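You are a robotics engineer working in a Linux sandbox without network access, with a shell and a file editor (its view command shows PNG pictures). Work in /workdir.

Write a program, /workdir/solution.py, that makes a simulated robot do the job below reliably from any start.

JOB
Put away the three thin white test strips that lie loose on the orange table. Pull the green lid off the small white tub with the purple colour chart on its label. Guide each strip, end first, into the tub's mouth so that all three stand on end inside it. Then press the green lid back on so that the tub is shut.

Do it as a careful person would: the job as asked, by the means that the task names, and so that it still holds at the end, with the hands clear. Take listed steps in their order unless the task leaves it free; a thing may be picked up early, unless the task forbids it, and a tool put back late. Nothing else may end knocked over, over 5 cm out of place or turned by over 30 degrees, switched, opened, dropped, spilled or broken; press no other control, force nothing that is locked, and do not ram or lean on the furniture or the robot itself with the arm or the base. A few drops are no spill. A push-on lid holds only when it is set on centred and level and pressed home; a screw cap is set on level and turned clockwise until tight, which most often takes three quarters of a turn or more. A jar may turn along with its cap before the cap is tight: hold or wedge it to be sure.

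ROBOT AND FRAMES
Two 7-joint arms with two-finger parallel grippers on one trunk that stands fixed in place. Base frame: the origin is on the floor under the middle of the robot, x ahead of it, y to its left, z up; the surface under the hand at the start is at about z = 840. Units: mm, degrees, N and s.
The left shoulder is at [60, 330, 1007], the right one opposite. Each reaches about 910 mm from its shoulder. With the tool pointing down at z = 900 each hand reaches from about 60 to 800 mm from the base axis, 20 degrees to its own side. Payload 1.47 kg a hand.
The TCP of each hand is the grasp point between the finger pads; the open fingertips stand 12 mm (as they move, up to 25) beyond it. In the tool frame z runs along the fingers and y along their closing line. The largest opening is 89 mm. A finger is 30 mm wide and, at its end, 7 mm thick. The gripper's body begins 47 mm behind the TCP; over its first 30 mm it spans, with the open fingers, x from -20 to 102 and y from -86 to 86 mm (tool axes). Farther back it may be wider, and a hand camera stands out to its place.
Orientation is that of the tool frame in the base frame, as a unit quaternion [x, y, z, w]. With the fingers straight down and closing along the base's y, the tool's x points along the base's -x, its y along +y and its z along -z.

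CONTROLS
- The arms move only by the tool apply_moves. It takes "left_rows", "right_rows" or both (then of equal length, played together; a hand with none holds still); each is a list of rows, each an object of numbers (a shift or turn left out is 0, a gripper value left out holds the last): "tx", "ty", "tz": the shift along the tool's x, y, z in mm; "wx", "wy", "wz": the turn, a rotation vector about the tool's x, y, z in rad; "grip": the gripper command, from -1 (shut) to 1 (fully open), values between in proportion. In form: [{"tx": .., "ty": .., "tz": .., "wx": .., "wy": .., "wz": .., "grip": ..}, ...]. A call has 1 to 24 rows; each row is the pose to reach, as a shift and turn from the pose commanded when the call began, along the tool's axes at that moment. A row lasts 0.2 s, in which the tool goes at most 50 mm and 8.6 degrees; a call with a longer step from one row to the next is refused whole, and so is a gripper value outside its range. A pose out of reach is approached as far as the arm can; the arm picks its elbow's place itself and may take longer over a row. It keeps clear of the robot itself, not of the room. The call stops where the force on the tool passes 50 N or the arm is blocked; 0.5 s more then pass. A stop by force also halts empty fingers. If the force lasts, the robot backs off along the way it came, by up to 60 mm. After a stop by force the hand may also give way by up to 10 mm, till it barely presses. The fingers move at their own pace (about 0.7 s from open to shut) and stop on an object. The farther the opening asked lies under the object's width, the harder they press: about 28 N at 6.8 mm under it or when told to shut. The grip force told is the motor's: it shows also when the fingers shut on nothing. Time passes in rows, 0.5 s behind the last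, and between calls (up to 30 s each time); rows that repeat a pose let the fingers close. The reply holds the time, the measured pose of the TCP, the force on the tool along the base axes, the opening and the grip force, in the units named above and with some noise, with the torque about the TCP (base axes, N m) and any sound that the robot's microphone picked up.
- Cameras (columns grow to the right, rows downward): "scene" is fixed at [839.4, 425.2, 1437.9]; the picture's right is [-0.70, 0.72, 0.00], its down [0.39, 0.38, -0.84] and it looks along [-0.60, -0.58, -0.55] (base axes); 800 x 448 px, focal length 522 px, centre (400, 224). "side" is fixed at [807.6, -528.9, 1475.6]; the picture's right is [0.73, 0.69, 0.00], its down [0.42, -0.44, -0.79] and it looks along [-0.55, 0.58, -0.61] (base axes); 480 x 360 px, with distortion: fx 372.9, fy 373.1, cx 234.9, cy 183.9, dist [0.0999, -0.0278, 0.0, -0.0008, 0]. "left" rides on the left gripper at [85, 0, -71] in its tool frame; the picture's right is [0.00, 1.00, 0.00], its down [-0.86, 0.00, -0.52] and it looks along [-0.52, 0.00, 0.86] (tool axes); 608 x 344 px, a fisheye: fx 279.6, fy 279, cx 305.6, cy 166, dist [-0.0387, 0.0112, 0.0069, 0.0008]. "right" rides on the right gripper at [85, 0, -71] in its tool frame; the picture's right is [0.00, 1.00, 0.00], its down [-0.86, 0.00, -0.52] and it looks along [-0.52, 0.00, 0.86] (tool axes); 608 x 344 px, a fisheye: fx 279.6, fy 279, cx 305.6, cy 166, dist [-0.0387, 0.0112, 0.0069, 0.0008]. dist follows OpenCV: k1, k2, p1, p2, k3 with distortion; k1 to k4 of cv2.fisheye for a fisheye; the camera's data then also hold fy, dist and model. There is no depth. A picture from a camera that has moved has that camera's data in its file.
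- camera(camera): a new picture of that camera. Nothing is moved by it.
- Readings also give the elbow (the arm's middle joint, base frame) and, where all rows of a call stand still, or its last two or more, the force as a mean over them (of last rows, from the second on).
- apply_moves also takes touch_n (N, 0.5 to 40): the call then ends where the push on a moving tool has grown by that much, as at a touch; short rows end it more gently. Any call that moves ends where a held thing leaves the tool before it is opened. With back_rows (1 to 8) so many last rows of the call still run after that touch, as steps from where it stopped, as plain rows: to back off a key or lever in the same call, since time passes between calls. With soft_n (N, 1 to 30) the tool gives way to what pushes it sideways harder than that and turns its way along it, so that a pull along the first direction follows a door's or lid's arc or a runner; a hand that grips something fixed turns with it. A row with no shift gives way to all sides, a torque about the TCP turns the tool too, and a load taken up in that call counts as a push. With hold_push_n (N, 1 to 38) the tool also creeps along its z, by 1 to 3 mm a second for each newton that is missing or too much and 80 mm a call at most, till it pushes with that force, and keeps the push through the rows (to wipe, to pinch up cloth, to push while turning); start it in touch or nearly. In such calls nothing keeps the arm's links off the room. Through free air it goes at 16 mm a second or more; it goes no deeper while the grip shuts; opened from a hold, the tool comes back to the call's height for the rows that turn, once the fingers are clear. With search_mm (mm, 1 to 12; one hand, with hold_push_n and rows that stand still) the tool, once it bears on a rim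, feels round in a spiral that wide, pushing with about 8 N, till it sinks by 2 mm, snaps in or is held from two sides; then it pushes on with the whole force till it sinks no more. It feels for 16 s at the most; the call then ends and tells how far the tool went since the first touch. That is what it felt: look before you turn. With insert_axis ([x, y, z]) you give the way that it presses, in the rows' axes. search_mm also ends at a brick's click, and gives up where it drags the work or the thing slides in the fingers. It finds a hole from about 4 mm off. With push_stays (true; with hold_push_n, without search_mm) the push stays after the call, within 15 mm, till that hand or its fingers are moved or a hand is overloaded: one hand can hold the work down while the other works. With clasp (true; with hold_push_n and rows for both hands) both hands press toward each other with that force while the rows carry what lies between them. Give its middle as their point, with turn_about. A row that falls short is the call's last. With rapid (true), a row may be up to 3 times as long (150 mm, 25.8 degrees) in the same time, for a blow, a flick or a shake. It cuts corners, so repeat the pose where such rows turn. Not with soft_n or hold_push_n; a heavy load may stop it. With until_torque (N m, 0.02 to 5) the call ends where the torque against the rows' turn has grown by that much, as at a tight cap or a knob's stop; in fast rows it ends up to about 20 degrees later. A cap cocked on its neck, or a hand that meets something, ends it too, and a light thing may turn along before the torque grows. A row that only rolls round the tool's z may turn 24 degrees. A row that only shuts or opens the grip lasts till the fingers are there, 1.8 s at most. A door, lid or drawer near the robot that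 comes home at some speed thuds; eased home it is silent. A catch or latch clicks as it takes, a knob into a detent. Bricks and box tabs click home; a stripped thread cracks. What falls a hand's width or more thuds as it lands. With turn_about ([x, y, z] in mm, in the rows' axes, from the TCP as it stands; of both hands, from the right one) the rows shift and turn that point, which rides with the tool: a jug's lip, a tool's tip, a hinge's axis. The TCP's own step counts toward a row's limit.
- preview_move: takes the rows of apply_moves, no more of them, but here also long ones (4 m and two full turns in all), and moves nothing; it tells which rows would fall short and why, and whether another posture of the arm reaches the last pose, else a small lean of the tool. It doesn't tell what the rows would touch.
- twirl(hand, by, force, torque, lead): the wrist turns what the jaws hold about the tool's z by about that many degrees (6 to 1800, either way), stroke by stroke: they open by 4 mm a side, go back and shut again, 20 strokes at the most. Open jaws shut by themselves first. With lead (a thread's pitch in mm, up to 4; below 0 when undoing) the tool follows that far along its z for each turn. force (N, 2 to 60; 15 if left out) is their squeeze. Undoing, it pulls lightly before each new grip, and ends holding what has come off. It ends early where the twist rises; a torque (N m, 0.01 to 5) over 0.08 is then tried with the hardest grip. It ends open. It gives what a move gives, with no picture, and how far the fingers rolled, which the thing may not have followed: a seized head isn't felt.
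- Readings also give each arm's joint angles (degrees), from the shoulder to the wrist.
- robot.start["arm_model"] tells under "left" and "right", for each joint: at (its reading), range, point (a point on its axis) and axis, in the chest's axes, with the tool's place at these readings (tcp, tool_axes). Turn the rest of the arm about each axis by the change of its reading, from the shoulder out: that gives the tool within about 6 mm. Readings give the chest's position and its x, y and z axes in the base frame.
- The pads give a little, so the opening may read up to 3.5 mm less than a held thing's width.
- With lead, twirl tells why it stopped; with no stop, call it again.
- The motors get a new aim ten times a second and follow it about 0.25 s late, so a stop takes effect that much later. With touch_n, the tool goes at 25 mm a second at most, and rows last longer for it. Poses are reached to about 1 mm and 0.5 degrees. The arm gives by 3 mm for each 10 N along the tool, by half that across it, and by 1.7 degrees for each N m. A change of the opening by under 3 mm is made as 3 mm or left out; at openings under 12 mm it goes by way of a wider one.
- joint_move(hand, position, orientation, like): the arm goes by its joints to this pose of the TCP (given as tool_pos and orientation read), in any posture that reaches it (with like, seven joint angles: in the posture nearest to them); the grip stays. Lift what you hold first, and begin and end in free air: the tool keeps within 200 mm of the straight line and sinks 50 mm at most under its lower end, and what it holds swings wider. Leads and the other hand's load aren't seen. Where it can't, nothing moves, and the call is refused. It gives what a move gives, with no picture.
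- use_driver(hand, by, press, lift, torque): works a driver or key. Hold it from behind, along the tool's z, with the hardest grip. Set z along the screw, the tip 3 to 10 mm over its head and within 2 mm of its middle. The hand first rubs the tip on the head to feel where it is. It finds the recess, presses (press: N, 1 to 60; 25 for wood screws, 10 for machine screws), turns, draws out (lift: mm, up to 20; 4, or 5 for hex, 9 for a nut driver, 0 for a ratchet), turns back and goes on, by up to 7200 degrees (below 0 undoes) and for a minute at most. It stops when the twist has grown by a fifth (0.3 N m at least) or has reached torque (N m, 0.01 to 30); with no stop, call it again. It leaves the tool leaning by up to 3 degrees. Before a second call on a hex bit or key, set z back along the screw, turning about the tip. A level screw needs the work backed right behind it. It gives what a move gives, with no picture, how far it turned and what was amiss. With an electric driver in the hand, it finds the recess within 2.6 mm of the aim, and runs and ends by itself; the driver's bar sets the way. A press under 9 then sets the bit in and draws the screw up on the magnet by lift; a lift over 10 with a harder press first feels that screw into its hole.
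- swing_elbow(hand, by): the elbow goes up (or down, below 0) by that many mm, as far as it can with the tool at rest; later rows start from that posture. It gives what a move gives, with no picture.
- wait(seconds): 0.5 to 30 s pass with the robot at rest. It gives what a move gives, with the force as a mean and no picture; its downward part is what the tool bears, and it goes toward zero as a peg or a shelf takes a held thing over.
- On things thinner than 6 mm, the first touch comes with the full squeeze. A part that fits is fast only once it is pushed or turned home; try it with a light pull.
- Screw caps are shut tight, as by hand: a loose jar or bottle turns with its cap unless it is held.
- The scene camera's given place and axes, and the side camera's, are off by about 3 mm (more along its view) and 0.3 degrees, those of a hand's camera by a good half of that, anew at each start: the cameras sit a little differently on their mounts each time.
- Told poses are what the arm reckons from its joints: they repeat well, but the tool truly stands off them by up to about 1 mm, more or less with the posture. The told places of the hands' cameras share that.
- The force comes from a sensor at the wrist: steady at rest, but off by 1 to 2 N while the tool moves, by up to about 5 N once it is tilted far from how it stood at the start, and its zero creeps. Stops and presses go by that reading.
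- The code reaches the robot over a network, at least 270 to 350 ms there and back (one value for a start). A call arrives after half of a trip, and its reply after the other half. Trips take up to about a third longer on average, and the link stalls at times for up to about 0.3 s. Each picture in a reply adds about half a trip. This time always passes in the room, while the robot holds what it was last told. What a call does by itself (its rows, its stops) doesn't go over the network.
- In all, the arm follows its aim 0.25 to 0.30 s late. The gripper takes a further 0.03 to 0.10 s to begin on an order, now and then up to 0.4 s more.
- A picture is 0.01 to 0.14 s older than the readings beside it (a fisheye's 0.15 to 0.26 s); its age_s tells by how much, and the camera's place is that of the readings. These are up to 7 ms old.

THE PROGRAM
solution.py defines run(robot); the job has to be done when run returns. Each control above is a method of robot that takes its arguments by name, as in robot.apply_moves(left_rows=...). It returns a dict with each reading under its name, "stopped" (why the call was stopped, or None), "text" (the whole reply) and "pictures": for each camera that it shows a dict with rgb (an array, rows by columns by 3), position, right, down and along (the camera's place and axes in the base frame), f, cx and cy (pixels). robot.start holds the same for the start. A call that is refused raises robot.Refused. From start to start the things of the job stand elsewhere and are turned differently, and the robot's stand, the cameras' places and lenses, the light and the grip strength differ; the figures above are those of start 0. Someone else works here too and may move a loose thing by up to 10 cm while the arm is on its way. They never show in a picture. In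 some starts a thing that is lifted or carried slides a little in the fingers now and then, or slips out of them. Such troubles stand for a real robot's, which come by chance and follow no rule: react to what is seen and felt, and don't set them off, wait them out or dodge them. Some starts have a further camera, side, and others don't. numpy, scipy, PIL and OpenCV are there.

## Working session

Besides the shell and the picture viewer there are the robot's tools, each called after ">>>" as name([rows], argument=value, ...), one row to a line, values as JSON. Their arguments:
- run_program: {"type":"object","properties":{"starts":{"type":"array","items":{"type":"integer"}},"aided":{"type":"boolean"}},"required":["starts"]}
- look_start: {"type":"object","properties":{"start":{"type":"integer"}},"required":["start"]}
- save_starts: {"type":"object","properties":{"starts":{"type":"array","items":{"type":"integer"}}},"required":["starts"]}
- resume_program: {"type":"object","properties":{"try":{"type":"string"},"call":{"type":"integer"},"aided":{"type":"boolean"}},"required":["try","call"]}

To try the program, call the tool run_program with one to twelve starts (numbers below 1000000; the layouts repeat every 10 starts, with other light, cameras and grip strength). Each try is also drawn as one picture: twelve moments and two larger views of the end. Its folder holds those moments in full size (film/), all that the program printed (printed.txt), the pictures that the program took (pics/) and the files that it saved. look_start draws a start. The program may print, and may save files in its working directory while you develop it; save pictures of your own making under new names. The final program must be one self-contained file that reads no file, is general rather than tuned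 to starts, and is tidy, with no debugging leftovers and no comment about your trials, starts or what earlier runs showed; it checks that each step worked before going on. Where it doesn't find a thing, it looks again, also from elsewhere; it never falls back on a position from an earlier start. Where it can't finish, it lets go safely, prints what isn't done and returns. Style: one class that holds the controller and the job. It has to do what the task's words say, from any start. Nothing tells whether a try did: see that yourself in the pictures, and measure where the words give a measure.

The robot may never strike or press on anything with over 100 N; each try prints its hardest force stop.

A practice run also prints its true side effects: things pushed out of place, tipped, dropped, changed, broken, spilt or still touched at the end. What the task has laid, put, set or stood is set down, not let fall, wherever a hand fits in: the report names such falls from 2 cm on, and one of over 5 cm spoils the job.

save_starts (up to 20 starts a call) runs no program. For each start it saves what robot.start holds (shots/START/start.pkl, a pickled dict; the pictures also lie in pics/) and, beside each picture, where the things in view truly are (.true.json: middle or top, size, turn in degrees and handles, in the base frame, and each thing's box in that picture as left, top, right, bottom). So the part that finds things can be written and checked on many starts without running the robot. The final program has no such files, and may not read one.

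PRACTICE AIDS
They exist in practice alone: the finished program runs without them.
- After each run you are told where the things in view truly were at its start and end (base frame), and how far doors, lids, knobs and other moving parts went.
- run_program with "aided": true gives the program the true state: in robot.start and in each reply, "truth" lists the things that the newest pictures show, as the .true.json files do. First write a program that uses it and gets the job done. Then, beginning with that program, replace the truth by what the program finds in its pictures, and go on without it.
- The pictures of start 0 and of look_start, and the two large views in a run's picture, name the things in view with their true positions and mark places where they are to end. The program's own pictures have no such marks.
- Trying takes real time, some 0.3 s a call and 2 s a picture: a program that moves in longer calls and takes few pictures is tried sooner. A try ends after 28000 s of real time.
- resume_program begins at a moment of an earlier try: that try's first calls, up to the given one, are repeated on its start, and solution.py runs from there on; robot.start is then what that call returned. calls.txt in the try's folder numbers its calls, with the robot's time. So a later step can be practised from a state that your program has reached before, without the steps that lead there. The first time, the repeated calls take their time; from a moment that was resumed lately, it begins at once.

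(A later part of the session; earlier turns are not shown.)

```bash
cd /workdir && cat src/30_plan.py src/40_motion.py
```

```text
    # -------------------------------------------------------------- planning

    def read_arm_model(self, hand):
        start = self.robot.start
        model, chest = start["arm_model"][hand], np.array(start["chest axes"])
        places = np.array([*model["point"], model["tcp"]]) @ chest + start["chest position"]
        axes = np.array(model["axis"]) @ chest
        tool_axes = Rotation.from_matrix((model["tool_axes"] @ chest).T).as_matrix()
        limits = np.array(model["range"], float) + [5, -5]
        limits[3] = 30, 170      # the elbow neither stretched nor folded right up
        return dict(at=np.radians(model["at"]), limits=np.radians(limits), points=places[:-1],
                    axes=axes / np.linalg.norm(axes, axis=1, keepdims=True),
                    tool=(places[-1], tool_axes))

    def forward(self, hand, joints):
        """Tool positions and rotations, joint points and axes for rows of angles."""
        arm = self.arms[hand]
        turn, shift, points, axes = np.tile(np.eye(3), (len(joints), 1, 1)), 0.0, [], []
        for point, axis, angle in zip(arm["points"], arm["axes"], (joints - arm["at"]).T):
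            points.append(turn @ point + shift)
            axes.append(turn @ axis)
            turn = turn @ Rotation.from_rotvec(angle[:, None] * axis).as_matrix()
            shift = points[-1] - turn @ point
        return (turn @ arm["tool"][0] + shift, turn @ arm["tool"][1],
                np.stack(points, axis=1), np.stack(axes, axis=1))

    def inverse(self, hand, positions, rotations, joints, steps, free=1.0):
        """Damped least-squares steps towards poses: the angles, and which got there."""
        for _ in range(steps):
            tool, turn, points, axes = self.forward(hand, joints)
            twist = Rotation.from_matrix(rotations @ turn.transpose(0, 2, 1)).as_rotvec()
            error = np.hstack([(positions - tool) / 300, twist])
            levers = np.cross(axes, tool[:, None] - points) / 300
            jacobian = np.concatenate([levers, axes], axis=2).transpose(0, 2, 1) * free
            across = jacobian.transpose(0, 2, 1)
            change = across @ np.linalg.solve(jacobian @ across + 1e-3 * np.eye(6), error[..., None])
            change = change[..., 0] / np.maximum(1, np.abs(change).max(axis=1) / 0.4)
            joints = np.clip(joints + change, *self.arms[hand]["limits"].T)
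        return joints, np.linalg.norm(error, axis=1) < 0.004

    def balls(self, hand, joints):
        """Centres and radii of balls that enclose the hand (the first four) and the arm."""
        tool, turn, points, _ = self.forward(hand, joints)
        on_hand = np.array([[0, 0, 0], [0, 0, -65], [0, 0, -125], [94, 0, -80], [0, 0, -190],
                            [0, 0, -250]])
        centres = [tool + turn @ offset for offset in on_hand]
        for first, last in ((4, 3), (3, 1)):
            centres += list(np.linspace(points[:, first], points[:, last], 5, endpoint=False))
        return np.stack(centres, axis=1), np.array([45, 70, 60, 30, 45, 50] + [60] * 10)

    @staticmethod
    def hand_points(opening):
        """Points on the hand, in the tool frame."""
        boxes = [(-15, 15, opening / 2 + 12, -15, 22), (-14, 14, 52 + 0.39 * opening, -85, -30),
                 (-21, 34, 52, -77, -44), (-30, 37, 52, -155, -80), (-57, -30, 18, -117, -80),
                 (74, 114, 14, -98, -64)]
        points = []
        for x0, x1, half, z0, z1 in boxes:
            points += itertools.product((x0, x1), np.linspace(-half, half, int(half / 9) + 2),
                                        np.linspace(z0, z1, int((z1 - z0) / 25) + 2))
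        return np.array(points)

    def map_value(self, chart, points):
        index = np.rint((points[..., :2] - self.cells[0, 0, :2]) / MAP_CELL).astype(int)
        index = np.clip(index, 0, np.array(chart.shape) - 1)
        return chart[index[..., 0], index[..., 1]]

    def obstacles(self, target=None):
        """Upright cylinders (place, radius, height) of the job's things, but for one."""
        things = [(self.tub, [(self.tub, LID_RADIUS if self.covered else TUB_RADIUS, SHUT_HEIGHT)]),
                  (self.lid, [(self.lid, LID_RADIUS, LID_HEIGHT)])]
        for strip in self.strips:
            along = self.heading(strip["azimuth"])
            things.append((strip["centre"], [(strip["centre"] + s * along, 6, STRIP_WIDTH)
                                             for s in (-32, -16, 0, 16, 32)]))
        return [part for place, parts in things for part in parts
                if place is not None and (target is None or self.gap(place, target) > 1)]

    def crowding(self, way, opening, target=None, load=()):
        """Cost of the hand's nearness to things along a way; infinite if it touches."""
        poses = self.subdivide(way, 20, 20)
        shape = np.vstack([self.hand_points(opening), *load])
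        points = np.concatenate([position + shape @ rotation.T for position, rotation in poses])
        height = points[:, 2] - self.table
        room = min([np.maximum(self.gap(points, place) - radius, height - top).min()
                    for place, radius, top in self.obstacles(target)], default=100.0)
        if room < 2:
            return np.inf
        clutter = np.maximum(self.map_value(self.to_clutter, points), height - CLUTTER_HEIGHT)
        return max(0, 1 - room / 20) * 3 + max(0, 1 - clutter.min() / 35) ** 2 * 8

    def entry(self, hand, pose):
        """The pose in free air, well within reach, from which a low pose is approached."""
        shoulder = self.arms[hand]["points"][0]
        share = min(1.0, (780 + 200 * pose[1][2, 2]) / self.gap(pose[0], shoulder))
        height = max(TRAVEL_HEIGHT, pose[0][2] - self.table)
        return self.over(shoulder + share * (pose[0] - shoulder), height), pose[1]

    def plan(self, hand, options, from_here=False):
        """Rank options by how well the arm can follow them, leaving out those it can't.

        An option is a dict with a "way" (equally many poses in each) and a "cost".
        It comes back with the hand, the joint angles along it and the full cost.
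        """
        options = [option for option in options if np.isfinite(option["cost"])]
        if not options:
            return []
        arm = self.arms[hand]
        ways = [o["way"][:1] + [pose for first, last in zip(o["way"], o["way"][1:])
                                for pose in self.between(first, last, (1 / 3, 2 / 3, 1))]
                for o in options]
        seeds = [self.joints(hand)] if from_here else [
            [0, 0.2, 0, 1.9, twist, bend, roll] for roll in (-2, 0, 2)
            for twist, bend in ((0, 1), (0, -0.7), (2, 1), (-2, 1))]
        index = np.repeat(np.arange(len(options)), len(seeds))
        positions = np.array([[p for p, _ in way] for way in ways])[index]
        rotations = np.array([[r for _, r in way] for way in ways])[index]
        joints = np.tile(np.array(seeds, float), (len(options), 1))
        if not from_here:
            bearing = self.azimuth(positions[:, 0] - arm["points"][0])
            joints[:, 0] = np.radians(bearing) * arm["axes"][0, 2]
            joints, _ = self.inverse(hand, positions[:, 0], rotations[:, 0], joints, 30,
                                     free=np.arange(7) != 2)
        track, lowest, good = [], np.full(len(index), np.inf), np.ones(len(index), bool)
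        for k in range(positions.shape[1]):
            joints, reached = self.inverse(hand, positions[:, k], rotations[:, k], joints, 5)
            centres, radii = self.balls(hand, joints)
            lowest = np.minimum(lowest, (centres[..., 2] - radii)[:, 5:].min(axis=1) - self.table)
            good &= reached
            track.append(joints)
        track = np.stack(track, axis=1)
        margin = np.minimum(track - arm["limits"][:, 0], arm["limits"][:, 1] - track).min(axis=1)
        swing = np.abs(np.diff(track, axis=1)).max(axis=2)
        good &= (lowest > 10) & (swing.max(axis=1) < 0.7) & (margin.min(axis=1) > 0.01)
        strain = (4 * (np.maximum(0, 1 - margin / 0.45) ** 2).sum(axis=1) + 0.4 * swing.sum(axis=1)
                  + 3 * np.maximum(0, 1 - lowest / CLUTTER_HEIGHT) ** 2)
        plans = {}
        for k in sorted(np.flatnonzero(good), key=lambda k: strain[k]):
            option = options[index[k]]
            plans.setdefault(index[k], dict(option, hand=hand, track=track[k],
                                            cost=option["cost"] + strain[k]))
        return sorted(plans.values(), key=lambda plan: plan["cost"])

    def arm_gap(self, first, second, meet=None):
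        """The least room between two planned ways; the hands may meet over one place."""
        (a, radii), (b, _) = (self.balls(p["hand"], p["track"]) for p in (first, second))
        room = cdist(a.reshape(-1, 3), b.reshape(-1, 3)).reshape(a.shape[:2] + b.shape[:2])
        room = room.min(axis=0) - radii[:, None, None] - radii
        if meet is not None:
            beyond = (b[:, 0] - meet) @ self.heading(first["azimuth"]) > -15
            facing = (b[:, 3] - b[:, 0]) @ self.heading(first["azimuth"]) > 88
            room[:4, beyond & facing, :4] = np.inf
        return room.min()

    # ---------------------------------------------------------------- motion

    def pose(self, hand):
        return (np.array(self.state[hand + "_tool_pos"], float),
                Rotation.from_quat(self.state[hand + "_orientation"]).as_matrix())

    def joints(self, hand):
        return np.radians(self.state[hand + "_joint angles"])

    def opening(self, hand):
        return self.state[hand + "_opening"]

    def force(self, hand):
        return np.array(self.state[hand + "_ft_force"])

    def play(self, hand, poses, opening=None, **options):
        """Send poses as rows and keep track of the commanded pose; returns any stop."""
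        for first in range(0, len(poses), 24):
            part, (origin, axes) = poses[first:first + 24], self.commanded[hand]
            rows = []
            for position, rotation in part:
                values = np.r_[axes.T @ (position - origin),
                               Rotation.from_matrix(axes.T @ rotation).as_rotvec()]
                rows.append(dict(zip(("tx", "ty", "tz", "wx", "wy", "wz"), values.tolist())))
                if opening is not None:
                    rows[-1]["grip"] = float(2 * opening / FULL_OPENING - 1)
            self.state = self.robot.apply_moves(**{hand + "_rows": rows}, **options)
            self.heard += " " + str(self.state.get("heard", ""))
            self.parked[hand] = False
            extra = {k: v for k, v in self.state.items() if not k.startswith(("left_", "right_", "chest", "text", "truth", "pic", "time", "left joints", "right joints", "stopped in")) and v and "as much as was asked" not in str(v)}  # DEV
            if extra: self.note("   reply", hand, str(extra)[:330], self.pose(hand)[0], self.state[hand + "_ft_force"])  # DEV
            stop, reached = self.state["stopped"], self.pose(hand)
            fell_short = any("short" in key for key in self.state)
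            if stop and "row's line" in stop:
                line = part[-1][0] - origin
                share = (reached[0] - origin) @ line / max(line @ line, 1e-6)
                self.commanded[hand] = self.between((origin, axes), part[-1], [share])[0]
            else:
                self.commanded[hand] = reached if stop or fell_short else part[-1]
            if stop and "left the tool" in stop:
                self.way_back[hand] = []
                raise RuntimeError(f"something slipped from the {hand} hand")
            if stop:
                return stop
            distance, angle = self.apart(reached, part[-1])
            if fell_short and (distance > 3 or angle > 2):
                return "the arm fell short"
        return None

    def follow(self, hand, way, speed=200.0, opening=None, touch=None):
        """Go through poses in straight lines; True if a touch that was asked for ended it."""
        poses = self.subdivide([self.commanded[hand], *way], 0.2 * speed, 7.5)
        stop = self.play(hand, poses[1:], opening, **({"touch_n": touch} if touch else {}))
        if stop and not (touch and "as was asked" in stop):
            raise RuntimeError(f"the {hand} hand did not get there ({stop})")
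        return bool(stop)

    def move(self, hand, position, **options):
        return self.follow(hand, [(position, self.commanded[hand][1])], **options)

    def shift(self, hand, offset, **options):
        return self.move(hand, self.commanded[hand][0] + offset, **options)

    def grip(self, hand, opening):
        self.play(hand, [self.commanded[hand]] * 2, opening)
        return self.opening(hand)

    def rise(self, hand):
        """Leave the table upwards, into free air."""
        position, rotation = self.commanded[hand]
        if position[2] < self.table + TRAVEL_HEIGHT - 10:
            clear = self.over(position, max(130.0, position[2] - self.table)), rotation
            self.follow(hand, [clear, self.entry(hand, clear)])

    def swing(self, hand, pose, joints):
        """Go by the joints through free air; False if the robot finds no way."""
        try:
            self.state = self.robot.joint_move(
                hand=hand, position=pose[0].tolist(), like=np.degrees(joints).tolist(),
                orientation=Rotation.from_matrix(pose[1]).as_quat().tolist())
        except self.robot.Refused:
            self.note("swing refused", hand, pose[0], np.degrees(joints), np.degrees(self.joints(hand)))  # DEV
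            return False
        distance, angle = self.apart(self.pose(hand), pose)
        arrived = not self.state["stopped"] and distance < 3 and angle < 2
        if not arrived or np.abs(joints - self.joints(hand)).max() > 0.5: self.note("swing odd", hand, self.state["stopped"], distance, angle, np.degrees(joints), np.degrees(self.joints(hand)))  # DEV
        self.commanded[hand] = pose if arrived else self.pose(hand)
        self.parked[hand] = False
        return arrived

    def begin(self, plans, purpose):
        """Bring the hand to the first pose of the best plan that it can get to."""
        for plan in plans[:6]:
            self.rise(plan["hand"])
            if self.swing(plan["hand"], plan["way"][0], plan["track"][0]):
                self.note("begin", purpose, plan["hand"], plan["cost"], {k: round(float(v)) for k, v in plan.items() if k in ("azimuth", "pinch", "bearing", "elevation")}, np.degrees(plan["track"][-1]).round())  # DEV
                return plan
        raise RuntimeError("found no way to " + purpose)

    def park(self, hand):
        """Take a hand, open, up to its own side, from where it overlooks the table."""
        if not self.parked[hand]:
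            place = self.arms[hand]["points"][0] + [280, 40 * SIDE[hand], 0]
            home = self.over(place, 370), self.aim(120 * SIDE[hand], 110)
            self.begin(self.plan(hand, [dict(way=[home, home], cost=0)]), "park")
            if self.opening(hand) < FULL_OPENING - 2:
                self.grip(hand, FULL_OPENING)
            self.parked[hand] = True

    def view_plans(self, hand, target, distance, sights):
        """Plans that point a hand's camera at a target; a sight is (bearing, elevation, cost)."""
        options = []
        for bearing, elevation, cost in sights:
            e = np.radians(elevation)
            camera = target + distance * (np.cos(e) * self.heading(bearing) + np.sin(e) * UP)
            for rotation in (self.aim(bearing + 180, elevation - CAMERA_TILT + 6),
                             self.aim(bearing, 186 - elevation - CAMERA_TILT)):
                pose = camera - rotation @ CAMERA_PLACE, rotation
                options.append(dict(way=[self.entry(hand, pose), pose], bearing=bearing,
                                    elevation=elevation,  # DEV
                                    cost=cost + self.crowding([pose], FULL_OPENING)))
        return self.plan(hand, options)

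    def view(self, plans):
        """Take a picture from the best of these viewing plans."""
        plan = self.begin(plans, "get a view")
        self.follow(plan["hand"], plan["way"][1:], opening=FULL_OPENING)
        return self.look(plan["hand"])
```

```bash
cd /workdir && cat src/50_vision.py src/60_find.py
```

```text
    # -------------------------------------------------------------- pictures

    def prepare(self, hand, picture):
        """Correct a picture's camera place and add its colour maps."""
        position, rotation = self.pose(hand)
        rgb = picture["rgb"].astype(np.float32)
        r, g, b = cv2.split(rgb)
        orange = (r > 1.45 * g) & (r > 1.6 * b) & (r > 60) & (g - b < 0.4 * (r - b))
        wood = np.median(rgb[orange], axis=0) if orange.any() else np.array([2.0, 1.0, 1.0])
        grey_share = (wood[1] + wood[2]) / (2 * wood[0])
        pale = ((g + b) / 2 - grey_share * r) / ((1 - grey_share) * wood[0])
        return dict(
            picture,
            position=position + rotation @ self.mount[hand],
            orange=orange.astype(np.float32),
            pale=pale.astype(np.float32),
            solid=np.clip((pale - 0.2) / 0.4, 0, 1).astype(np.float32),
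            green=np.clip((g - np.maximum(r, b)) / (g + 25) / 0.18, 0, 1),
            bright=(rgb.max(axis=2) / wood[0]).astype(np.float32))

    def look(self, hand):
        reply = self.robot.camera(camera=hand)
        self.dump(hand, reply)  # DEV
        return self.prepare(hand, reply["pictures"][hand])

    @staticmethod
    def project(picture, points):
        """Pixels of base-frame points in a hand camera's fisheye picture."""
        offset = points - picture["position"]
        x, y, z = (offset @ picture[axis] for axis in ("right", "down", "along"))
        radius = np.hypot(x, y) + 1e-9
        angle = np.arctan2(radius, z)
        scale = angle * np.polyval([*picture["dist"][::-1], 1], angle ** 2) / radius
        return np.stack([picture["cx"] + picture["f"] * x * scale,
                         picture["cy"] + picture["fy"] * y * scale], axis=-1) - 0.5

    @staticmethod
    def pixel_values(image, pixels):
        return ndimage.map_coordinates(image, [pixels[..., 1], pixels[..., 0]], order=1)

    def sample(self, picture, layer, points):
        return self.pixel_values(picture[layer], self.project(picture, points))

    def best_shift(self, score, spans, steps):
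        """Coarse-to-fine search of the shift that scores highest."""
        best, spans = np.zeros(len(spans)), np.array(spans, float)
        for step in steps:
            shifts = best + self.lattice(spans, step)
            scores = score(shifts, step)
            best, spans = shifts[np.argmax(scores)], np.minimum(spans, 2 * step)
        return best, float(scores.max())

    def calibrate(self, hand, pictures):
        """Find a hand camera's true place from the outline of its open fingers.

        The last picture is the present one. The others show the same fingers
        against other ground, so that nothing dark is left behind them.
        """
        edges = [((15, 50.9, 4), (15, 50.9, 8), (0, 1, 0)),
                 ((14.3, 46.5, 12.1), (14.3, 49.5, 12.1), (1, 0, 1)),
                 ((-10, 45.7, 12.9), (10, 45.7, 12.9), (0, -1, 0)),
                 ((-15, 44.4, -18), (-15, 44.4, 6), (0, -1, 0))]
        position, rotation = self.pose(hand)
        picture = pictures[-1]
        light = np.minimum(np.max([p["bright"] for p in pictures], axis=0), 0.9)
        points, normals = [], []
        for (first, last, out), side in itertools.product(edges, (1, -1)):
            to_base = rotation * [1, side, 1]
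            edge = position + np.linspace(first, last, 7) @ to_base.T
            a, b, c = self.project(picture, np.array([edge[0], edge[-1], edge[0] + to_base @ out]))
            normal = np.array([a[1] - b[1], b[0] - a[0]]) / np.linalg.norm(b - a)
            points += list(edge)
            normals += [normal * np.sign(normal @ (c - a))] * len(edge)
        points, normals = np.array(points), np.array(normals)

        def contrast(shifts, step):
            pixels = self.project(picture, points + (shifts @ rotation.T)[:, None])
            reach = normals * max(1.0, 2 * step)
            return (self.pixel_values(light, pixels + reach)
                    - self.pixel_values(light, pixels - reach)).mean(axis=1)

        shift, quality = self.best_shift(contrast, (7, 7, 7), (1, 0.3, 0.1))
        if quality > 0.15:
            self.mount[hand] = self.mount[hand] - shift
        self.note("camera", hand, self.mount[hand], quality)  # DEV

    # --------------------------------------------------------------- finding

    def chart_table(self, pictures):
        """Update the maps of the distance to the table's edge and to other things."""
        for picture in pictures:
            points = self.cells + self.table * UP
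            self.bare |= ((self.sample(picture, "orange", points) > 0.5)
                          & (self.sample(picture, "pale", points) < 0.2))
        free = ndimage.binary_closing(self.bare, iterations=3)
        broad = cv2.morphologyEx(free.astype(np.uint8), cv2.MORPH_OPEN, np.ones((31, 31), np.uint8))
        if not broad.any():
            raise RuntimeError("the table is not in sight")
        top = cv2.fillConvexPoly(0 * broad, cv2.convexHull(cv2.findNonZero(broad)), 1) > 0
        columns = np.flatnonzero(broad.any(axis=0))[::4]
        slope, offset = siegelslopes(broad[:, columns].argmax(axis=0), columns)
        row, column = np.indices(top.shape)
        top &= row >= offset + slope * column      # its legs show in front of the near edge
        self.edge = self.over(self.cells[0, 0] + [offset * MAP_CELL, 0, 0], 0)
        self.outward = 180 - np.degrees(np.arctan(slope))
        if self.tub is not None:
            free |= self.gap(self.cells, self.tub) < 36
        self.to_edge = ndimage.distance_transform_edt(top) * MAP_CELL
        clutter = ndimage.binary_opening((self.to_edge > 10) & ~free, iterations=2)
        self.to_clutter = ndimage.distance_transform_edt(~clutter) * MAP_CELL

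    def find_edge(self, picture, near):
        """The table's near edge by a point; the camera must be over the table."""
        out, along = self.heading(self.outward), self.heading(self.outward + 90)
        steps = np.arange(-25, 25, 0.25)
        points = near + steps[:, None] * out + np.arange(-45, 46, 3)[:, None, None] * along
        wood = np.median(self.sample(picture, "orange", points), axis=0)
        if not wood[:20].mean() > 0.5 > wood[-20:].mean():
            raise RuntimeError("the table's edge is out of sight")
        return near + steps[np.argmax(np.cumsum(wood - 0.5))] * out

    def fit_cylinder(self, pictures, layer, top, radius, height, spans, steps):
        """Match an upright cylinder's outline: the middle of its top, and the contrast."""
        drop = np.r_[np.zeros(24), np.tile(np.linspace(0, height, int(height / 7)), 2),
                     np.full(12, height)]
        far, near = np.linspace(-1, 1, 24), np.linspace(-1, 1, 12)
        sides = np.repeat([-1, 1], int(height / 7))

        def contrast(shifts, step):
            total, reach = 0.0, max(1.3, step)
            for picture in pictures:
                centres = (top + shifts)[:, None]
                distance = np.maximum(self.gap(centres, picture["position"]), radius)
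                limb = 90 + np.degrees(np.arcsin(radius / distance))
                turn = np.hstack([far * limb, sides * limb, 180 + near * (180 - limb)])
                out = self.heading(self.azimuth(centres - picture["position"]) + turn)
                edge = centres + radius * out - drop[:, None] * UP
                total = total + (self.sample(picture, layer, edge - reach * out)
                                 - self.sample(picture, layer, edge + reach * out)).mean(axis=1)
            return total / len(pictures)

        shift, _ = self.best_shift(contrast, spans, steps)
        return top + shift, float(contrast(shift[None], 3.5)[0])

    def find_lid(self, pictures, height, near=None):
        """The middle of the green lid's top, if it shows at that height over the table."""
        middle, spans = (MAP_MIDDLE, MAP_SPANS) if near is None else (near[:2], (160, 160))
        points = self.plane_grid(middle, spans, MAP_CELL, self.table + height)
        radius = self.gap(self.plane_grid((0, 0), (36, 36), MAP_CELL), (0, 0))
        disc, ring = radius < LID_RADIUS - 2, (radius > LID_RADIUS + 5) & (radius < 36)
        found = []
        for picture in pictures:
            match = cv2.filter2D(self.sample(picture, "green", points), -1,
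                                 disc / disc.sum() - ring / ring.sum())
            match[self.map_value(self.to_edge, points) == 0] = 0
            if match.max() > 0.55:
                found.append(self.fit_cylinder(
                    [picture], "green", points.reshape(-1, 3)[np.argmax(match)],
                    LID_RADIUS, LID_HEIGHT, (8, 8, 0), (2, 0.5, 0.15)))
        place, quality = max(found, key=lambda f: f[1], default=(None, 0))
        self.note("   lid?", height, place, quality)  # DEV
        return place if quality > 0.6 else None

    def find_mouth(self, pictures):
        """The middle of the open tub's mouth: where it was, or else round about."""
        found = []
        for span, steps in ((12, (2, 0.5, 0.15)), (150, (4, 1, 0.25))):
            found += [self.fit_cylinder([picture], "solid", self.over(self.tub, TUB_HEIGHT),
                                        TUB_RADIUS, TUB_HEIGHT, (span, span, 0), steps)
                      for picture in pictures]
            place, quality = max(found, key=lambda f: f[1])
            if quality > 0.7:
                break
        self.note("   mouth?", span, place, quality)  # DEV
        return place if quality > 0.45 else None

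    def find_tub(self, pictures):
        """The tub's place, or None, and whether the lid is on it."""
        place = self.find_lid(pictures, SHUT_HEIGHT, self.tub)
        if place is not None:
            body = np.array([self.over(place, height) for height in range(10, 70, 4)])
            if max(self.sample(picture, "orange", body).mean() for picture in pictures) < 0.3:
                return place, True
        return (None if self.tub is None else self.find_mouth(pictures)), False

    def trace_strip(self, picture, centre, azimuth, visible=STRIP_LENGTH):
        """Measure a pale line on the table; None unless it has a strip's size and lies free.

        Of a strip that points out over the edge, only the visible length counts.
        """
        whole = visible == STRIP_LENGTH
        along = np.arange(-70, 70 if whole else visible - STRIP_LENGTH / 2, 0.5)
        across = np.arange(-12, 12.1, 0.25)
        core, body = np.abs(across) < 6, np.abs(along) < 31
        for _ in range(3):
            u, v = self.heading(azimuth), self.heading(azimuth + 90)
            points = centre + along[:, None, None] * u + across[:, None] * v
            patch = ndimage.gaussian_filter(self.sample(picture, "pale", points), (2, 1))
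            patch = (patch - np.median(patch[:, ~core], axis=1, keepdims=True))[:, core]
            profile = patch.max(axis=1)
            level = np.median(profile[body])
            if level < 0.08:
                return None
            gain = np.cumsum(np.minimum(profile / level, 1) - 0.55)
            last = np.argmax(gain - np.minimum.accumulate(gain))
            first = np.argmin(gain[:last + 1])
            if last - first < 40:
                return None
            weight = np.maximum(patch[first:last] - 0.4 * level, 0) + 1e-9
            slope, offset = np.polyfit(along[first:last], weight @ across[core] / weight.sum(axis=1),
                                       1, w=np.sqrt(weight.sum(axis=1)))
            length = along[last] - along[first]
            middle = along[first] + (length if whole else STRIP_LENGTH) / 2
            centre = centre + middle * u + (offset + slope * middle) * v
            azimuth += np.degrees(np.arctan(slope))
        orange = self.sample(picture, "orange", points[body])
        beside = min(orange[:, across < -8].mean(), orange[:, across > 8].mean())
        section = patch[body].mean(axis=0)
        width = 0.25 * np.sum(section > section.max() / 2)
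        light = self.sample(picture, "bright", points[body][:, np.abs(across) < 0.6]).mean()
        if abs(length - visible - 4) > 12 or beside < 0.6 or width > 9 or light < 0.55 or level < 0.2:
            if getattr(self, "verbose", 0): self.note("   no strip", centre, azimuth, level, length, width, beside, light)  # DEV
            return None
        return dict(centre=centre, azimuth=azimuth, width=width, level=level, length=length, light=light, beside=beside)  # DEV
        return dict(centre=centre, azimuth=azimuth, width=width, level=level)

    def find_strips(self, pictures, near=None):
        """The strips that lie on the table, clearest first."""
        middle, spans, cell = ((MAP_MIDDLE, MAP_SPANS, 1.5) if near is None
                               else (near[:2], (150, 150), 0.6))
        points = self.plane_grid(middle, spans, cell, self.table + STRIP_WIDTH / 2)
        size, half = int(15 / cell) | 1, int(11 / cell)
        on_table = self.map_value(self.to_edge, points) > 10
        found = []
        for picture in pictures:
            pale = cv2.GaussianBlur(self.sample(picture, "pale", points), (0, 0), 1.2 / cell)
            ridge = cv2.morphologyEx(pale, cv2.MORPH_TOPHAT, np.ones((size, size), np.uint8))
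            best, direction = np.zeros_like(ridge), np.zeros_like(ridge)
            for azimuth in range(0, 180, 4):
                u = self.heading(azimuth)[:2]
                kernel = np.zeros((2 * half + 1, 2 * half + 1), np.float32)
                taps = np.rint(half + np.arange(-half, half + 1)[:, None] * u).astype(int)
                kernel[taps[:, 0], taps[:, 1]] = 1
                third = cv2.filter2D(ridge, -1, kernel / kernel.sum())
                jump = np.rint(24 / cell * u).astype(int)
                line = np.minimum(third, np.minimum(np.roll(third, jump, (0, 1)),
                                                    np.roll(third, -jump, (0, 1))))
                direction[line > best] = azimuth
                best = np.maximum(best, line)
            best *= on_table & (cv2.blur(self.sample(picture, "orange", points),
                                         (2 * half, 2 * half)) > 0.55)
            for _ in range(12):
                peak = np.unravel_index(np.argmax(best), best.shape)
                if best[peak] < 0.08:
                    break
                found.append(self.trace_strip(picture, points[peak], float(direction[peak])))
                cv2.circle(best, (int(peak[1]), int(peak[0])), int(20 / cell), 0, -1)
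        strips = []
        for strip in sorted(filter(None, found), key=lambda s: -s["level"]):
            if all(self.gap(strip["centre"], known["centre"]) > 14 for known in strips):
                strips.append(strip)
        for s in strips: self.note("   strip", s["centre"], *[s[k] for k in ("azimuth", "level", "length", "width", "light", "beside")])  # DEV
        return strips

    def find_held_strip(self, picture, hand):
        """The free end of the strip in a hand, in its tool frame; None if it doesn't show."""
        position, rotation = self.pose(hand)

        def ridge(slant, root, lengths):
            a = np.radians(slant)
            out = np.stack([-np.cos(a), 0 * a, -np.sin(a)], axis=-1)
            side = np.stack([-np.sin(a), 0 * a, np.cos(a)], axis=-1)
            points = ([-FINGER_HALF, 0, FINGER_TIP - 2.5] + np.multiply.outer(root, UP)
                      + lengths[:, None] * out)
            values = [self.sample(picture, "pale", position + (points + s * side) @ rotation.T)
                      for s in (-5, -1.3, 1.3, 5)]
            return points, np.minimum(values[1] - values[0], values[2] - values[3])

        (slant, root), level = self.best_shift(
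            lambda s, _: ridge(s[:, :1], s[:, 1:], np.arange(18, 52, 1.5))[1].mean(axis=1),
            (30, 8), (1.5, 0.4))
        lengths = np.arange(18, 90, 0.5)
        points, profile = ridge(np.array(slant), np.array(root), lengths)
        end = np.argmax(np.cumsum(np.clip(profile, 0, level) - 0.4 * level))
        self.note("   held?", slant, root, level, lengths[end], points[end])  # DEV
        return points[end] if level > 0.25 and 50 < lengths[end] < STRIP_LENGTH + 3 else None
```

```bash
cd /workdir && cat src/70_job.py src/90_run.py
```

```text
    # ------------------------------------------------------------- surveying

    def get_ready(self):
        """Take the hands aside and calibrate their cameras."""
        first = [self.prepare(hand, self.robot.start["pictures"][hand]) for hand in HANDS]
        for hand, picture in zip(HANDS, first):
            self.park(hand)
            self.calibrate(hand, [picture, self.look(hand)])
        self.chart_table(first)

    def further_views(self):
        """Pictures from other places: round the tub, then all along the table."""
        if self.tub is not None:
            targets = [(hand, self.over(self.tub, 0), 330) for hand in HANDS]
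        else:
            targets = []
        for x, y in itertools.product((450, 650), (-130, 130, -380, 380)):
            targets.append(("left" if y > 0 else "right", self.over((x, y), 0), 380))
        for hand, target, distance in targets:
            home = self.azimuth(self.arms[hand]["points"][0] - target)
            plans = self.view_plans(hand, target, distance,
                                    [(home + turn, 65, abs(turn) / 40) for turn in (-40, 0, 40)])
            if plans:
                self.park(OTHER[hand])
                yield self.view(plans)

    def survey(self):
        """Find the tub, the lid and the loose strips, from more places if any is missing."""
        pictures, strips = [self.look(hand) for hand in HANDS], self.overhanging[:]
        new, further = pictures[:], self.further_views()
        while new:
            self.chart_table(new)
            tub, self.covered = self.find_tub(pictures)
            self.tub = self.tub if tub is None else tub
            self.lid = None if self.covered else self.find_lid(pictures, LID_HEIGHT)
            for strip in self.find_strips(new):
                lies = [lie for place, lie in self.verdicts if self.gap(strip["centre"], place) < 14]
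                lie = lies[-1] if lies else "flat" if strip["level"] > 0.85 else "on edge"
                if lie and all(self.gap(strip["centre"], s["centre"]) > 14 for s in strips):
                    strips.append(dict(strip, lie=lie))
            self.strips = strips
            if (tub is not None and (self.covered or self.lid is not None)
                    and len(strips) + self.inside >= STRIP_COUNT):
                break
            new = list(itertools.islice(further, 1))
            pictures += new
        else:
            self.verdicts = []
        self.chart_table([])
        self.note("survey", self.tub, self.covered, self.lid, [s['lie'] for s in strips], self.inside)  # DEV
        self.stand_back()
        if tub is None:
            raise RuntimeError("the tub is not in sight")

    def check_tub(self, picture):
        """Update the tub's place from a close picture; it must still be about where it was."""
        place = (self.find_lid([picture], SHUT_HEIGHT, self.tub) if self.covered
                 else self.find_mouth([picture]))
        if place is None:
            raise RuntimeError("the tub is out of sight")
        moved, self.tub = self.gap(place, self.tub), place
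        if moved > 15:
            raise RuntimeError("the tub has moved")

    # ------------------------------------------------------- the tub and lid

    def hold_way(self, hand, azimuth):
        """From free air down beside the tub, then forward until the fingers flank it."""
        rotation, ahead = self.aim(azimuth, 10), self.heading(azimuth)
        grasp = self.over(self.tub, 54) - 13 * ahead
        ready = grasp - 70 * ahead + 10 * UP, rotation
        return [self.entry(hand, ready), ready, (grasp, rotation)]

    def down_way(self, hand, place, azimuth, heights):
        """From free air straight down over a place, fingers first."""
        way = [(self.over(place, height), self.aim(azimuth)) for height in heights]
        return [self.entry(hand, way[0])] + way

    def plan_lid_work(self, lid_options):
        """Plans for one hand to hold the tub, each with its partner's plan for the lid."""
        pairs = []
        for holder in HANDS:
            options = []
            for azimuth in range(-180, 180, 15):
                way = self.hold_way(holder, azimuth)
                options.append(dict(way=way, azimuth=azimuth, cost=self.crowding(way[:2], WIDE)
                                    + self.crowding(way[1:], WIDE, self.tub)))
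            holds = {hold["azimuth"]: hold for hold in self.plan(holder, options)}
            options = [dict(option, azimuth=azimuth) for azimuth in holds
                       for option in lid_options(OTHER[holder], azimuth)]
            for partner in self.plan(OTHER[holder], options):
                hold = holds[partner["azimuth"]]
                room = self.arm_gap(hold, partner, meet=self.tub)
                if room > 5:
                    cost = hold["cost"] + partner["cost"] + 3 * max(0, 1 - room / 50)
                    pairs.append(dict(hold, partner=partner, cost=cost))
        return sorted(pairs, key=lambda pair: pair["cost"])

    def hold_tub(self, plans):
        """Grip the tub from the side, looking afresh before each stretch; returns the plan."""
        plan = self.begin(plans, "hold the tub")
        hand = plan["hand"]
        for stage in (1, 2):
            self.check_tub(self.look(hand))
            way = self.hold_way(hand, plan["azimuth"])
            self.way_out[hand] = way[stage - 1::-1]
            self.follow(hand, [way[stage]], speed=240 / stage ** 2, opening=WIDE)
        self.check_tub(self.look(hand))
        self.follow(hand, self.hold_way(hand, plan["azimuth"])[2:], speed=30)
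        if abs(self.grip(hand, 0) - 2 * TUB_RADIUS) > 5:
            raise RuntimeError("the tub is not in the fingers")
        self.note("holding", self.tub, self.opening(hand), self.force(hand))  # DEV
        return plan

    def release_tub(self, hand):
        """Make sure that the tub stands on the table, open and draw back."""
        if self.opening(hand) < WIDE - 5:
            self.shift(hand, -25 * UP, speed=5, touch=3)
            self.note("tub down", self.pose(hand)[0])  # DEV
            self.grip(hand, WIDE)
        way, self.way_out[hand] = self.way_out[hand], []
        self.follow(hand, way, speed=120)

    def plan_lid_place(self, hold):
        """A way for the lid from over the tub to a bare spot beside it."""
        hand, rotation = OTHER[hold["hand"]], self.aim(hold["azimuth"])
        options = []
        for turn, distance in itertools.product(range(-80, 81, 20), (100, 140, 180)):
            spot = self.tub + distance * self.heading(hold["azimuth"] + turn)
            way = [(self.over(place, height), rotation)
                   for place, height in ((self.tub, LID_CARRY), (spot, LID_CARRY), (spot, 38))]
            edge = self.map_value(self.to_edge, spot)
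            room = min([self.gap(spot, place) - radius for place, radius, _ in self.obstacles()]
                       + [self.map_value(self.to_clutter, spot) - 20, edge])
            if room > LID_RADIUS + 8:
                options.append(dict(way=way, cost=distance / 150 + 5 * max(0, 1 - room / 100)
                                    + self.crowding(way[1:], WIDE)))
        for plan in self.plan(hand, options, from_here=True):
            if self.arm_gap(hold, plan, meet=self.tub) > 5:
                return plan["way"]
        raise RuntimeError("found no place for the lid")

    def grip_lid(self, hand, place, height):
        if self.move(hand, self.over(place, height), speed=25, touch=6):
            raise RuntimeError("the fingers met something beside the lid")
        if abs(self.grip(hand, 0) - 2 * LID_RADIUS) > 4:
            raise RuntimeError("the lid is not in the fingers")
        self.note("lid gripped", self.opening(hand), self.force(hand))  # DEV

    def open_tub(self):
        """Hold the tub, pull the lid straight off and lay it on the table."""
        hold = self.hold_tub(self.plan_lid_work(lambda hand, azimuth: [
            dict(way=self.down_way(hand, self.tub, azimuth, (LID_CARRY, SHUT_HEIGHT)), cost=0)]))
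        hand = self.begin([hold["partner"]], "reach the lid")["hand"]
        self.move(hand, self.over(self.tub, LID_CARRY), opening=WIDE - 6)
        way = self.plan_lid_place(hold)
        self.check_tub(self.look(hand))
        self.grip_lid(hand, self.tub, SHUT_HEIGHT + LID_GRIP)
        self.shut = False
        self.move(hand, self.over(self.tub, LID_CARRY), speed=7.5)
        self.note("pulled", self.opening(hand), self.force(hand), self.force(hold["hand"]))  # DEV
        self.look(hold["hand"])  # DEV
        self.way_back[hand] = way[1:]
        self.lay_down(hand)

    def shut_tub(self):
        """Hold the tub, set the lid on it and press it home."""
        if self.lid is None:
            raise RuntimeError("the lid is not in sight")

        def options(hand, azimuth):
            for turn in (0, -45, 45, -90, 90):
                way = self.down_way(hand, self.lid, azimuth + turn, (70, 24, LID_CARRY))
                yield dict(way=way + self.down_way(hand, self.tub, azimuth, (LID_CARRY, 100))[1:],
                           cost=abs(turn) / 90 + self.crowding(way[:3], WIDE, self.lid))

        hold = self.hold_tub(self.plan_lid_work(options))
        plan = self.begin([hold["partner"]], "reach the lid")
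        hand = plan["hand"]
        self.check_lid(hand)
        self.move(hand, self.over(self.lid, 45), opening=WIDE - 6)
        self.check_lid(hand)
        self.grip_lid(hand, self.lid, LID_HEIGHT + LID_GRIP + 1)
        lifted = self.over(self.lid, LID_CARRY), self.commanded[hand][1]
        hover = self.over(self.tub, LID_CARRY), self.aim(hold["azimuth"])
        self.way_back[hand] = [lifted, (self.over(self.lid, 38), lifted[1])]
        self.follow(hand, [lifted, hover], speed=150)
        self.way_back[hand].insert(0, hover)
        self.seat_lid(hand)
        self.way_back[hand] = []
        self.grip(hand, WIDE - 6)
        self.press_lid(hand)

    def check_lid(self, hand):
        """Update the lying lid's place from a close picture."""
        place = self.find_lid([self.look(hand)], LID_HEIGHT, self.lid)
        if place is None or self.gap(place, self.lid) > 15:
            raise RuntimeError("the lid has moved")
        self.lid = place

    def seat_lid(self, hand):
        """Lower the held lid over the tub's mouth, feeling for it if it lands on the rim."""
        position = self.pose(hand)[0]
        top, quality = self.fit_cylinder(
            [self.look(h) for h in HANDS], "green", position - LID_GRIP * UP,
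            LID_RADIUS, LID_HEIGHT, (12, 12, 12), (2, 0.5, 0.15))
        self.note("lid held", top - position, quality)  # DEV
        if quality < 0.5:
            raise RuntimeError("the lid does not lie level in the fingers")
        on_rim = self.over(self.tub, TUB_HEIGHT + LID_HEIGHT) + position - top
        self.move(hand, on_rim + 4 * UP, speed=25, touch=3)
        self.move(hand, on_rim - 14 * UP, speed=4, touch=3)
        self.note("lowered", self.pose(hand)[0] - on_rim, self.force(hand))  # DEV
        if self.pose(hand)[0][2] > on_rim[2] - 5:
            self.play(hand, [self.commanded[hand]] * 4, hold_push_n=8, search_mm=6)
            self.note("searched", self.pose(hand)[0] - on_rim, self.force(hand))  # DEV
        if self.pose(hand)[0][2] > on_rim[2] - 5:
            self.shift(hand, 30 * UP, speed=30)
            self.commanded[hand] = self.pose(hand)
            raise RuntimeError("the lid did not go over the rim")

    def press_lid(self, hand):
        """Press on the lid's middle with the fingertips until it snaps home."""
        self.move(hand, self.over(self.tub, SHUT_HEIGHT + FINGER_TIP + 9), speed=60)
        self.grip(hand, 14)
        home = self.over(self.tub, SHUT_HEIGHT + FINGER_TIP)
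        self.heard = ""
        for force in (25, 38):
            self.move(hand, home - 16 * UP, speed=5.3, touch=force)
            self.note("pressed", force, self.pose(hand)[0] - home, self.force(hand), self.heard)  # DEV
            self.move(hand, home + 5 * UP, speed=40)
            if "snap" in self.heard:
                break
        self.move(hand, home - 5 * UP, speed=2.5, touch=3)
        self.note("lid height", self.pose(hand)[0] - home, self.force(hand))  # DEV
        self.shut = "snap" in self.heard
        self.move(hand, self.over(self.tub, LID_CARRY))
        self.look(OTHER[hand])  # DEV
        if not self.shut:
            raise RuntimeError("the lid did not go home")

    # --------------------------------------------------------------- the job

    def lay_down(self, hand):
        """Take a hand's load along its way back and set it on the table."""
        way, self.way_back[hand] = self.way_back[hand], []
        self.follow(hand, way, speed=150)
        self.shift(hand, -23 * UP, speed=5, touch=3)
        self.note("laid down", self.pose(hand)[0])  # DEV
        self.grip(hand, min(self.opening(hand) + 16, FULL_OPENING))

    def stand_back(self):
        """Let go of everything without dropping it, and park the hands."""
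        for hand in sorted(HANDS, key=lambda h: (bool(self.way_out[h]), bool(self.way_back[h]))):
            if self.way_back[hand]:
                self.lay_down(hand)
            elif self.way_out[hand]:
                self.release_tub(hand)
            elif self.state[hand + "_finger_force"] > 5:
                self.grip(hand, self.opening(hand) + 14)
            self.park(hand)

    def next_step(self):
        if self.covered and (self.strips or not self.shut):
            return self.open_tub
        if self.strips:
            return self.fetch_strip
        return None if self.covered else self.shut_tub

    def run(self):
        self.get_ready()
        setbacks = 0
        for _ in range(14):
            if setbacks >= 5:
                break
            try:
                self.stand_back()
                self.survey()
                step = self.next_step()
                if step is None:
                    break
                step()
            except (RuntimeError, self.robot.Refused) as trouble:
                setbacks += 1
                self.note("SETBACK", trouble)  # DEV
                print("Setback:", trouble)
        self.stand_back()
        print("inside", self.inside, "shut", self.shut)


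def run(robot):
    StripJob(robot).run()
```

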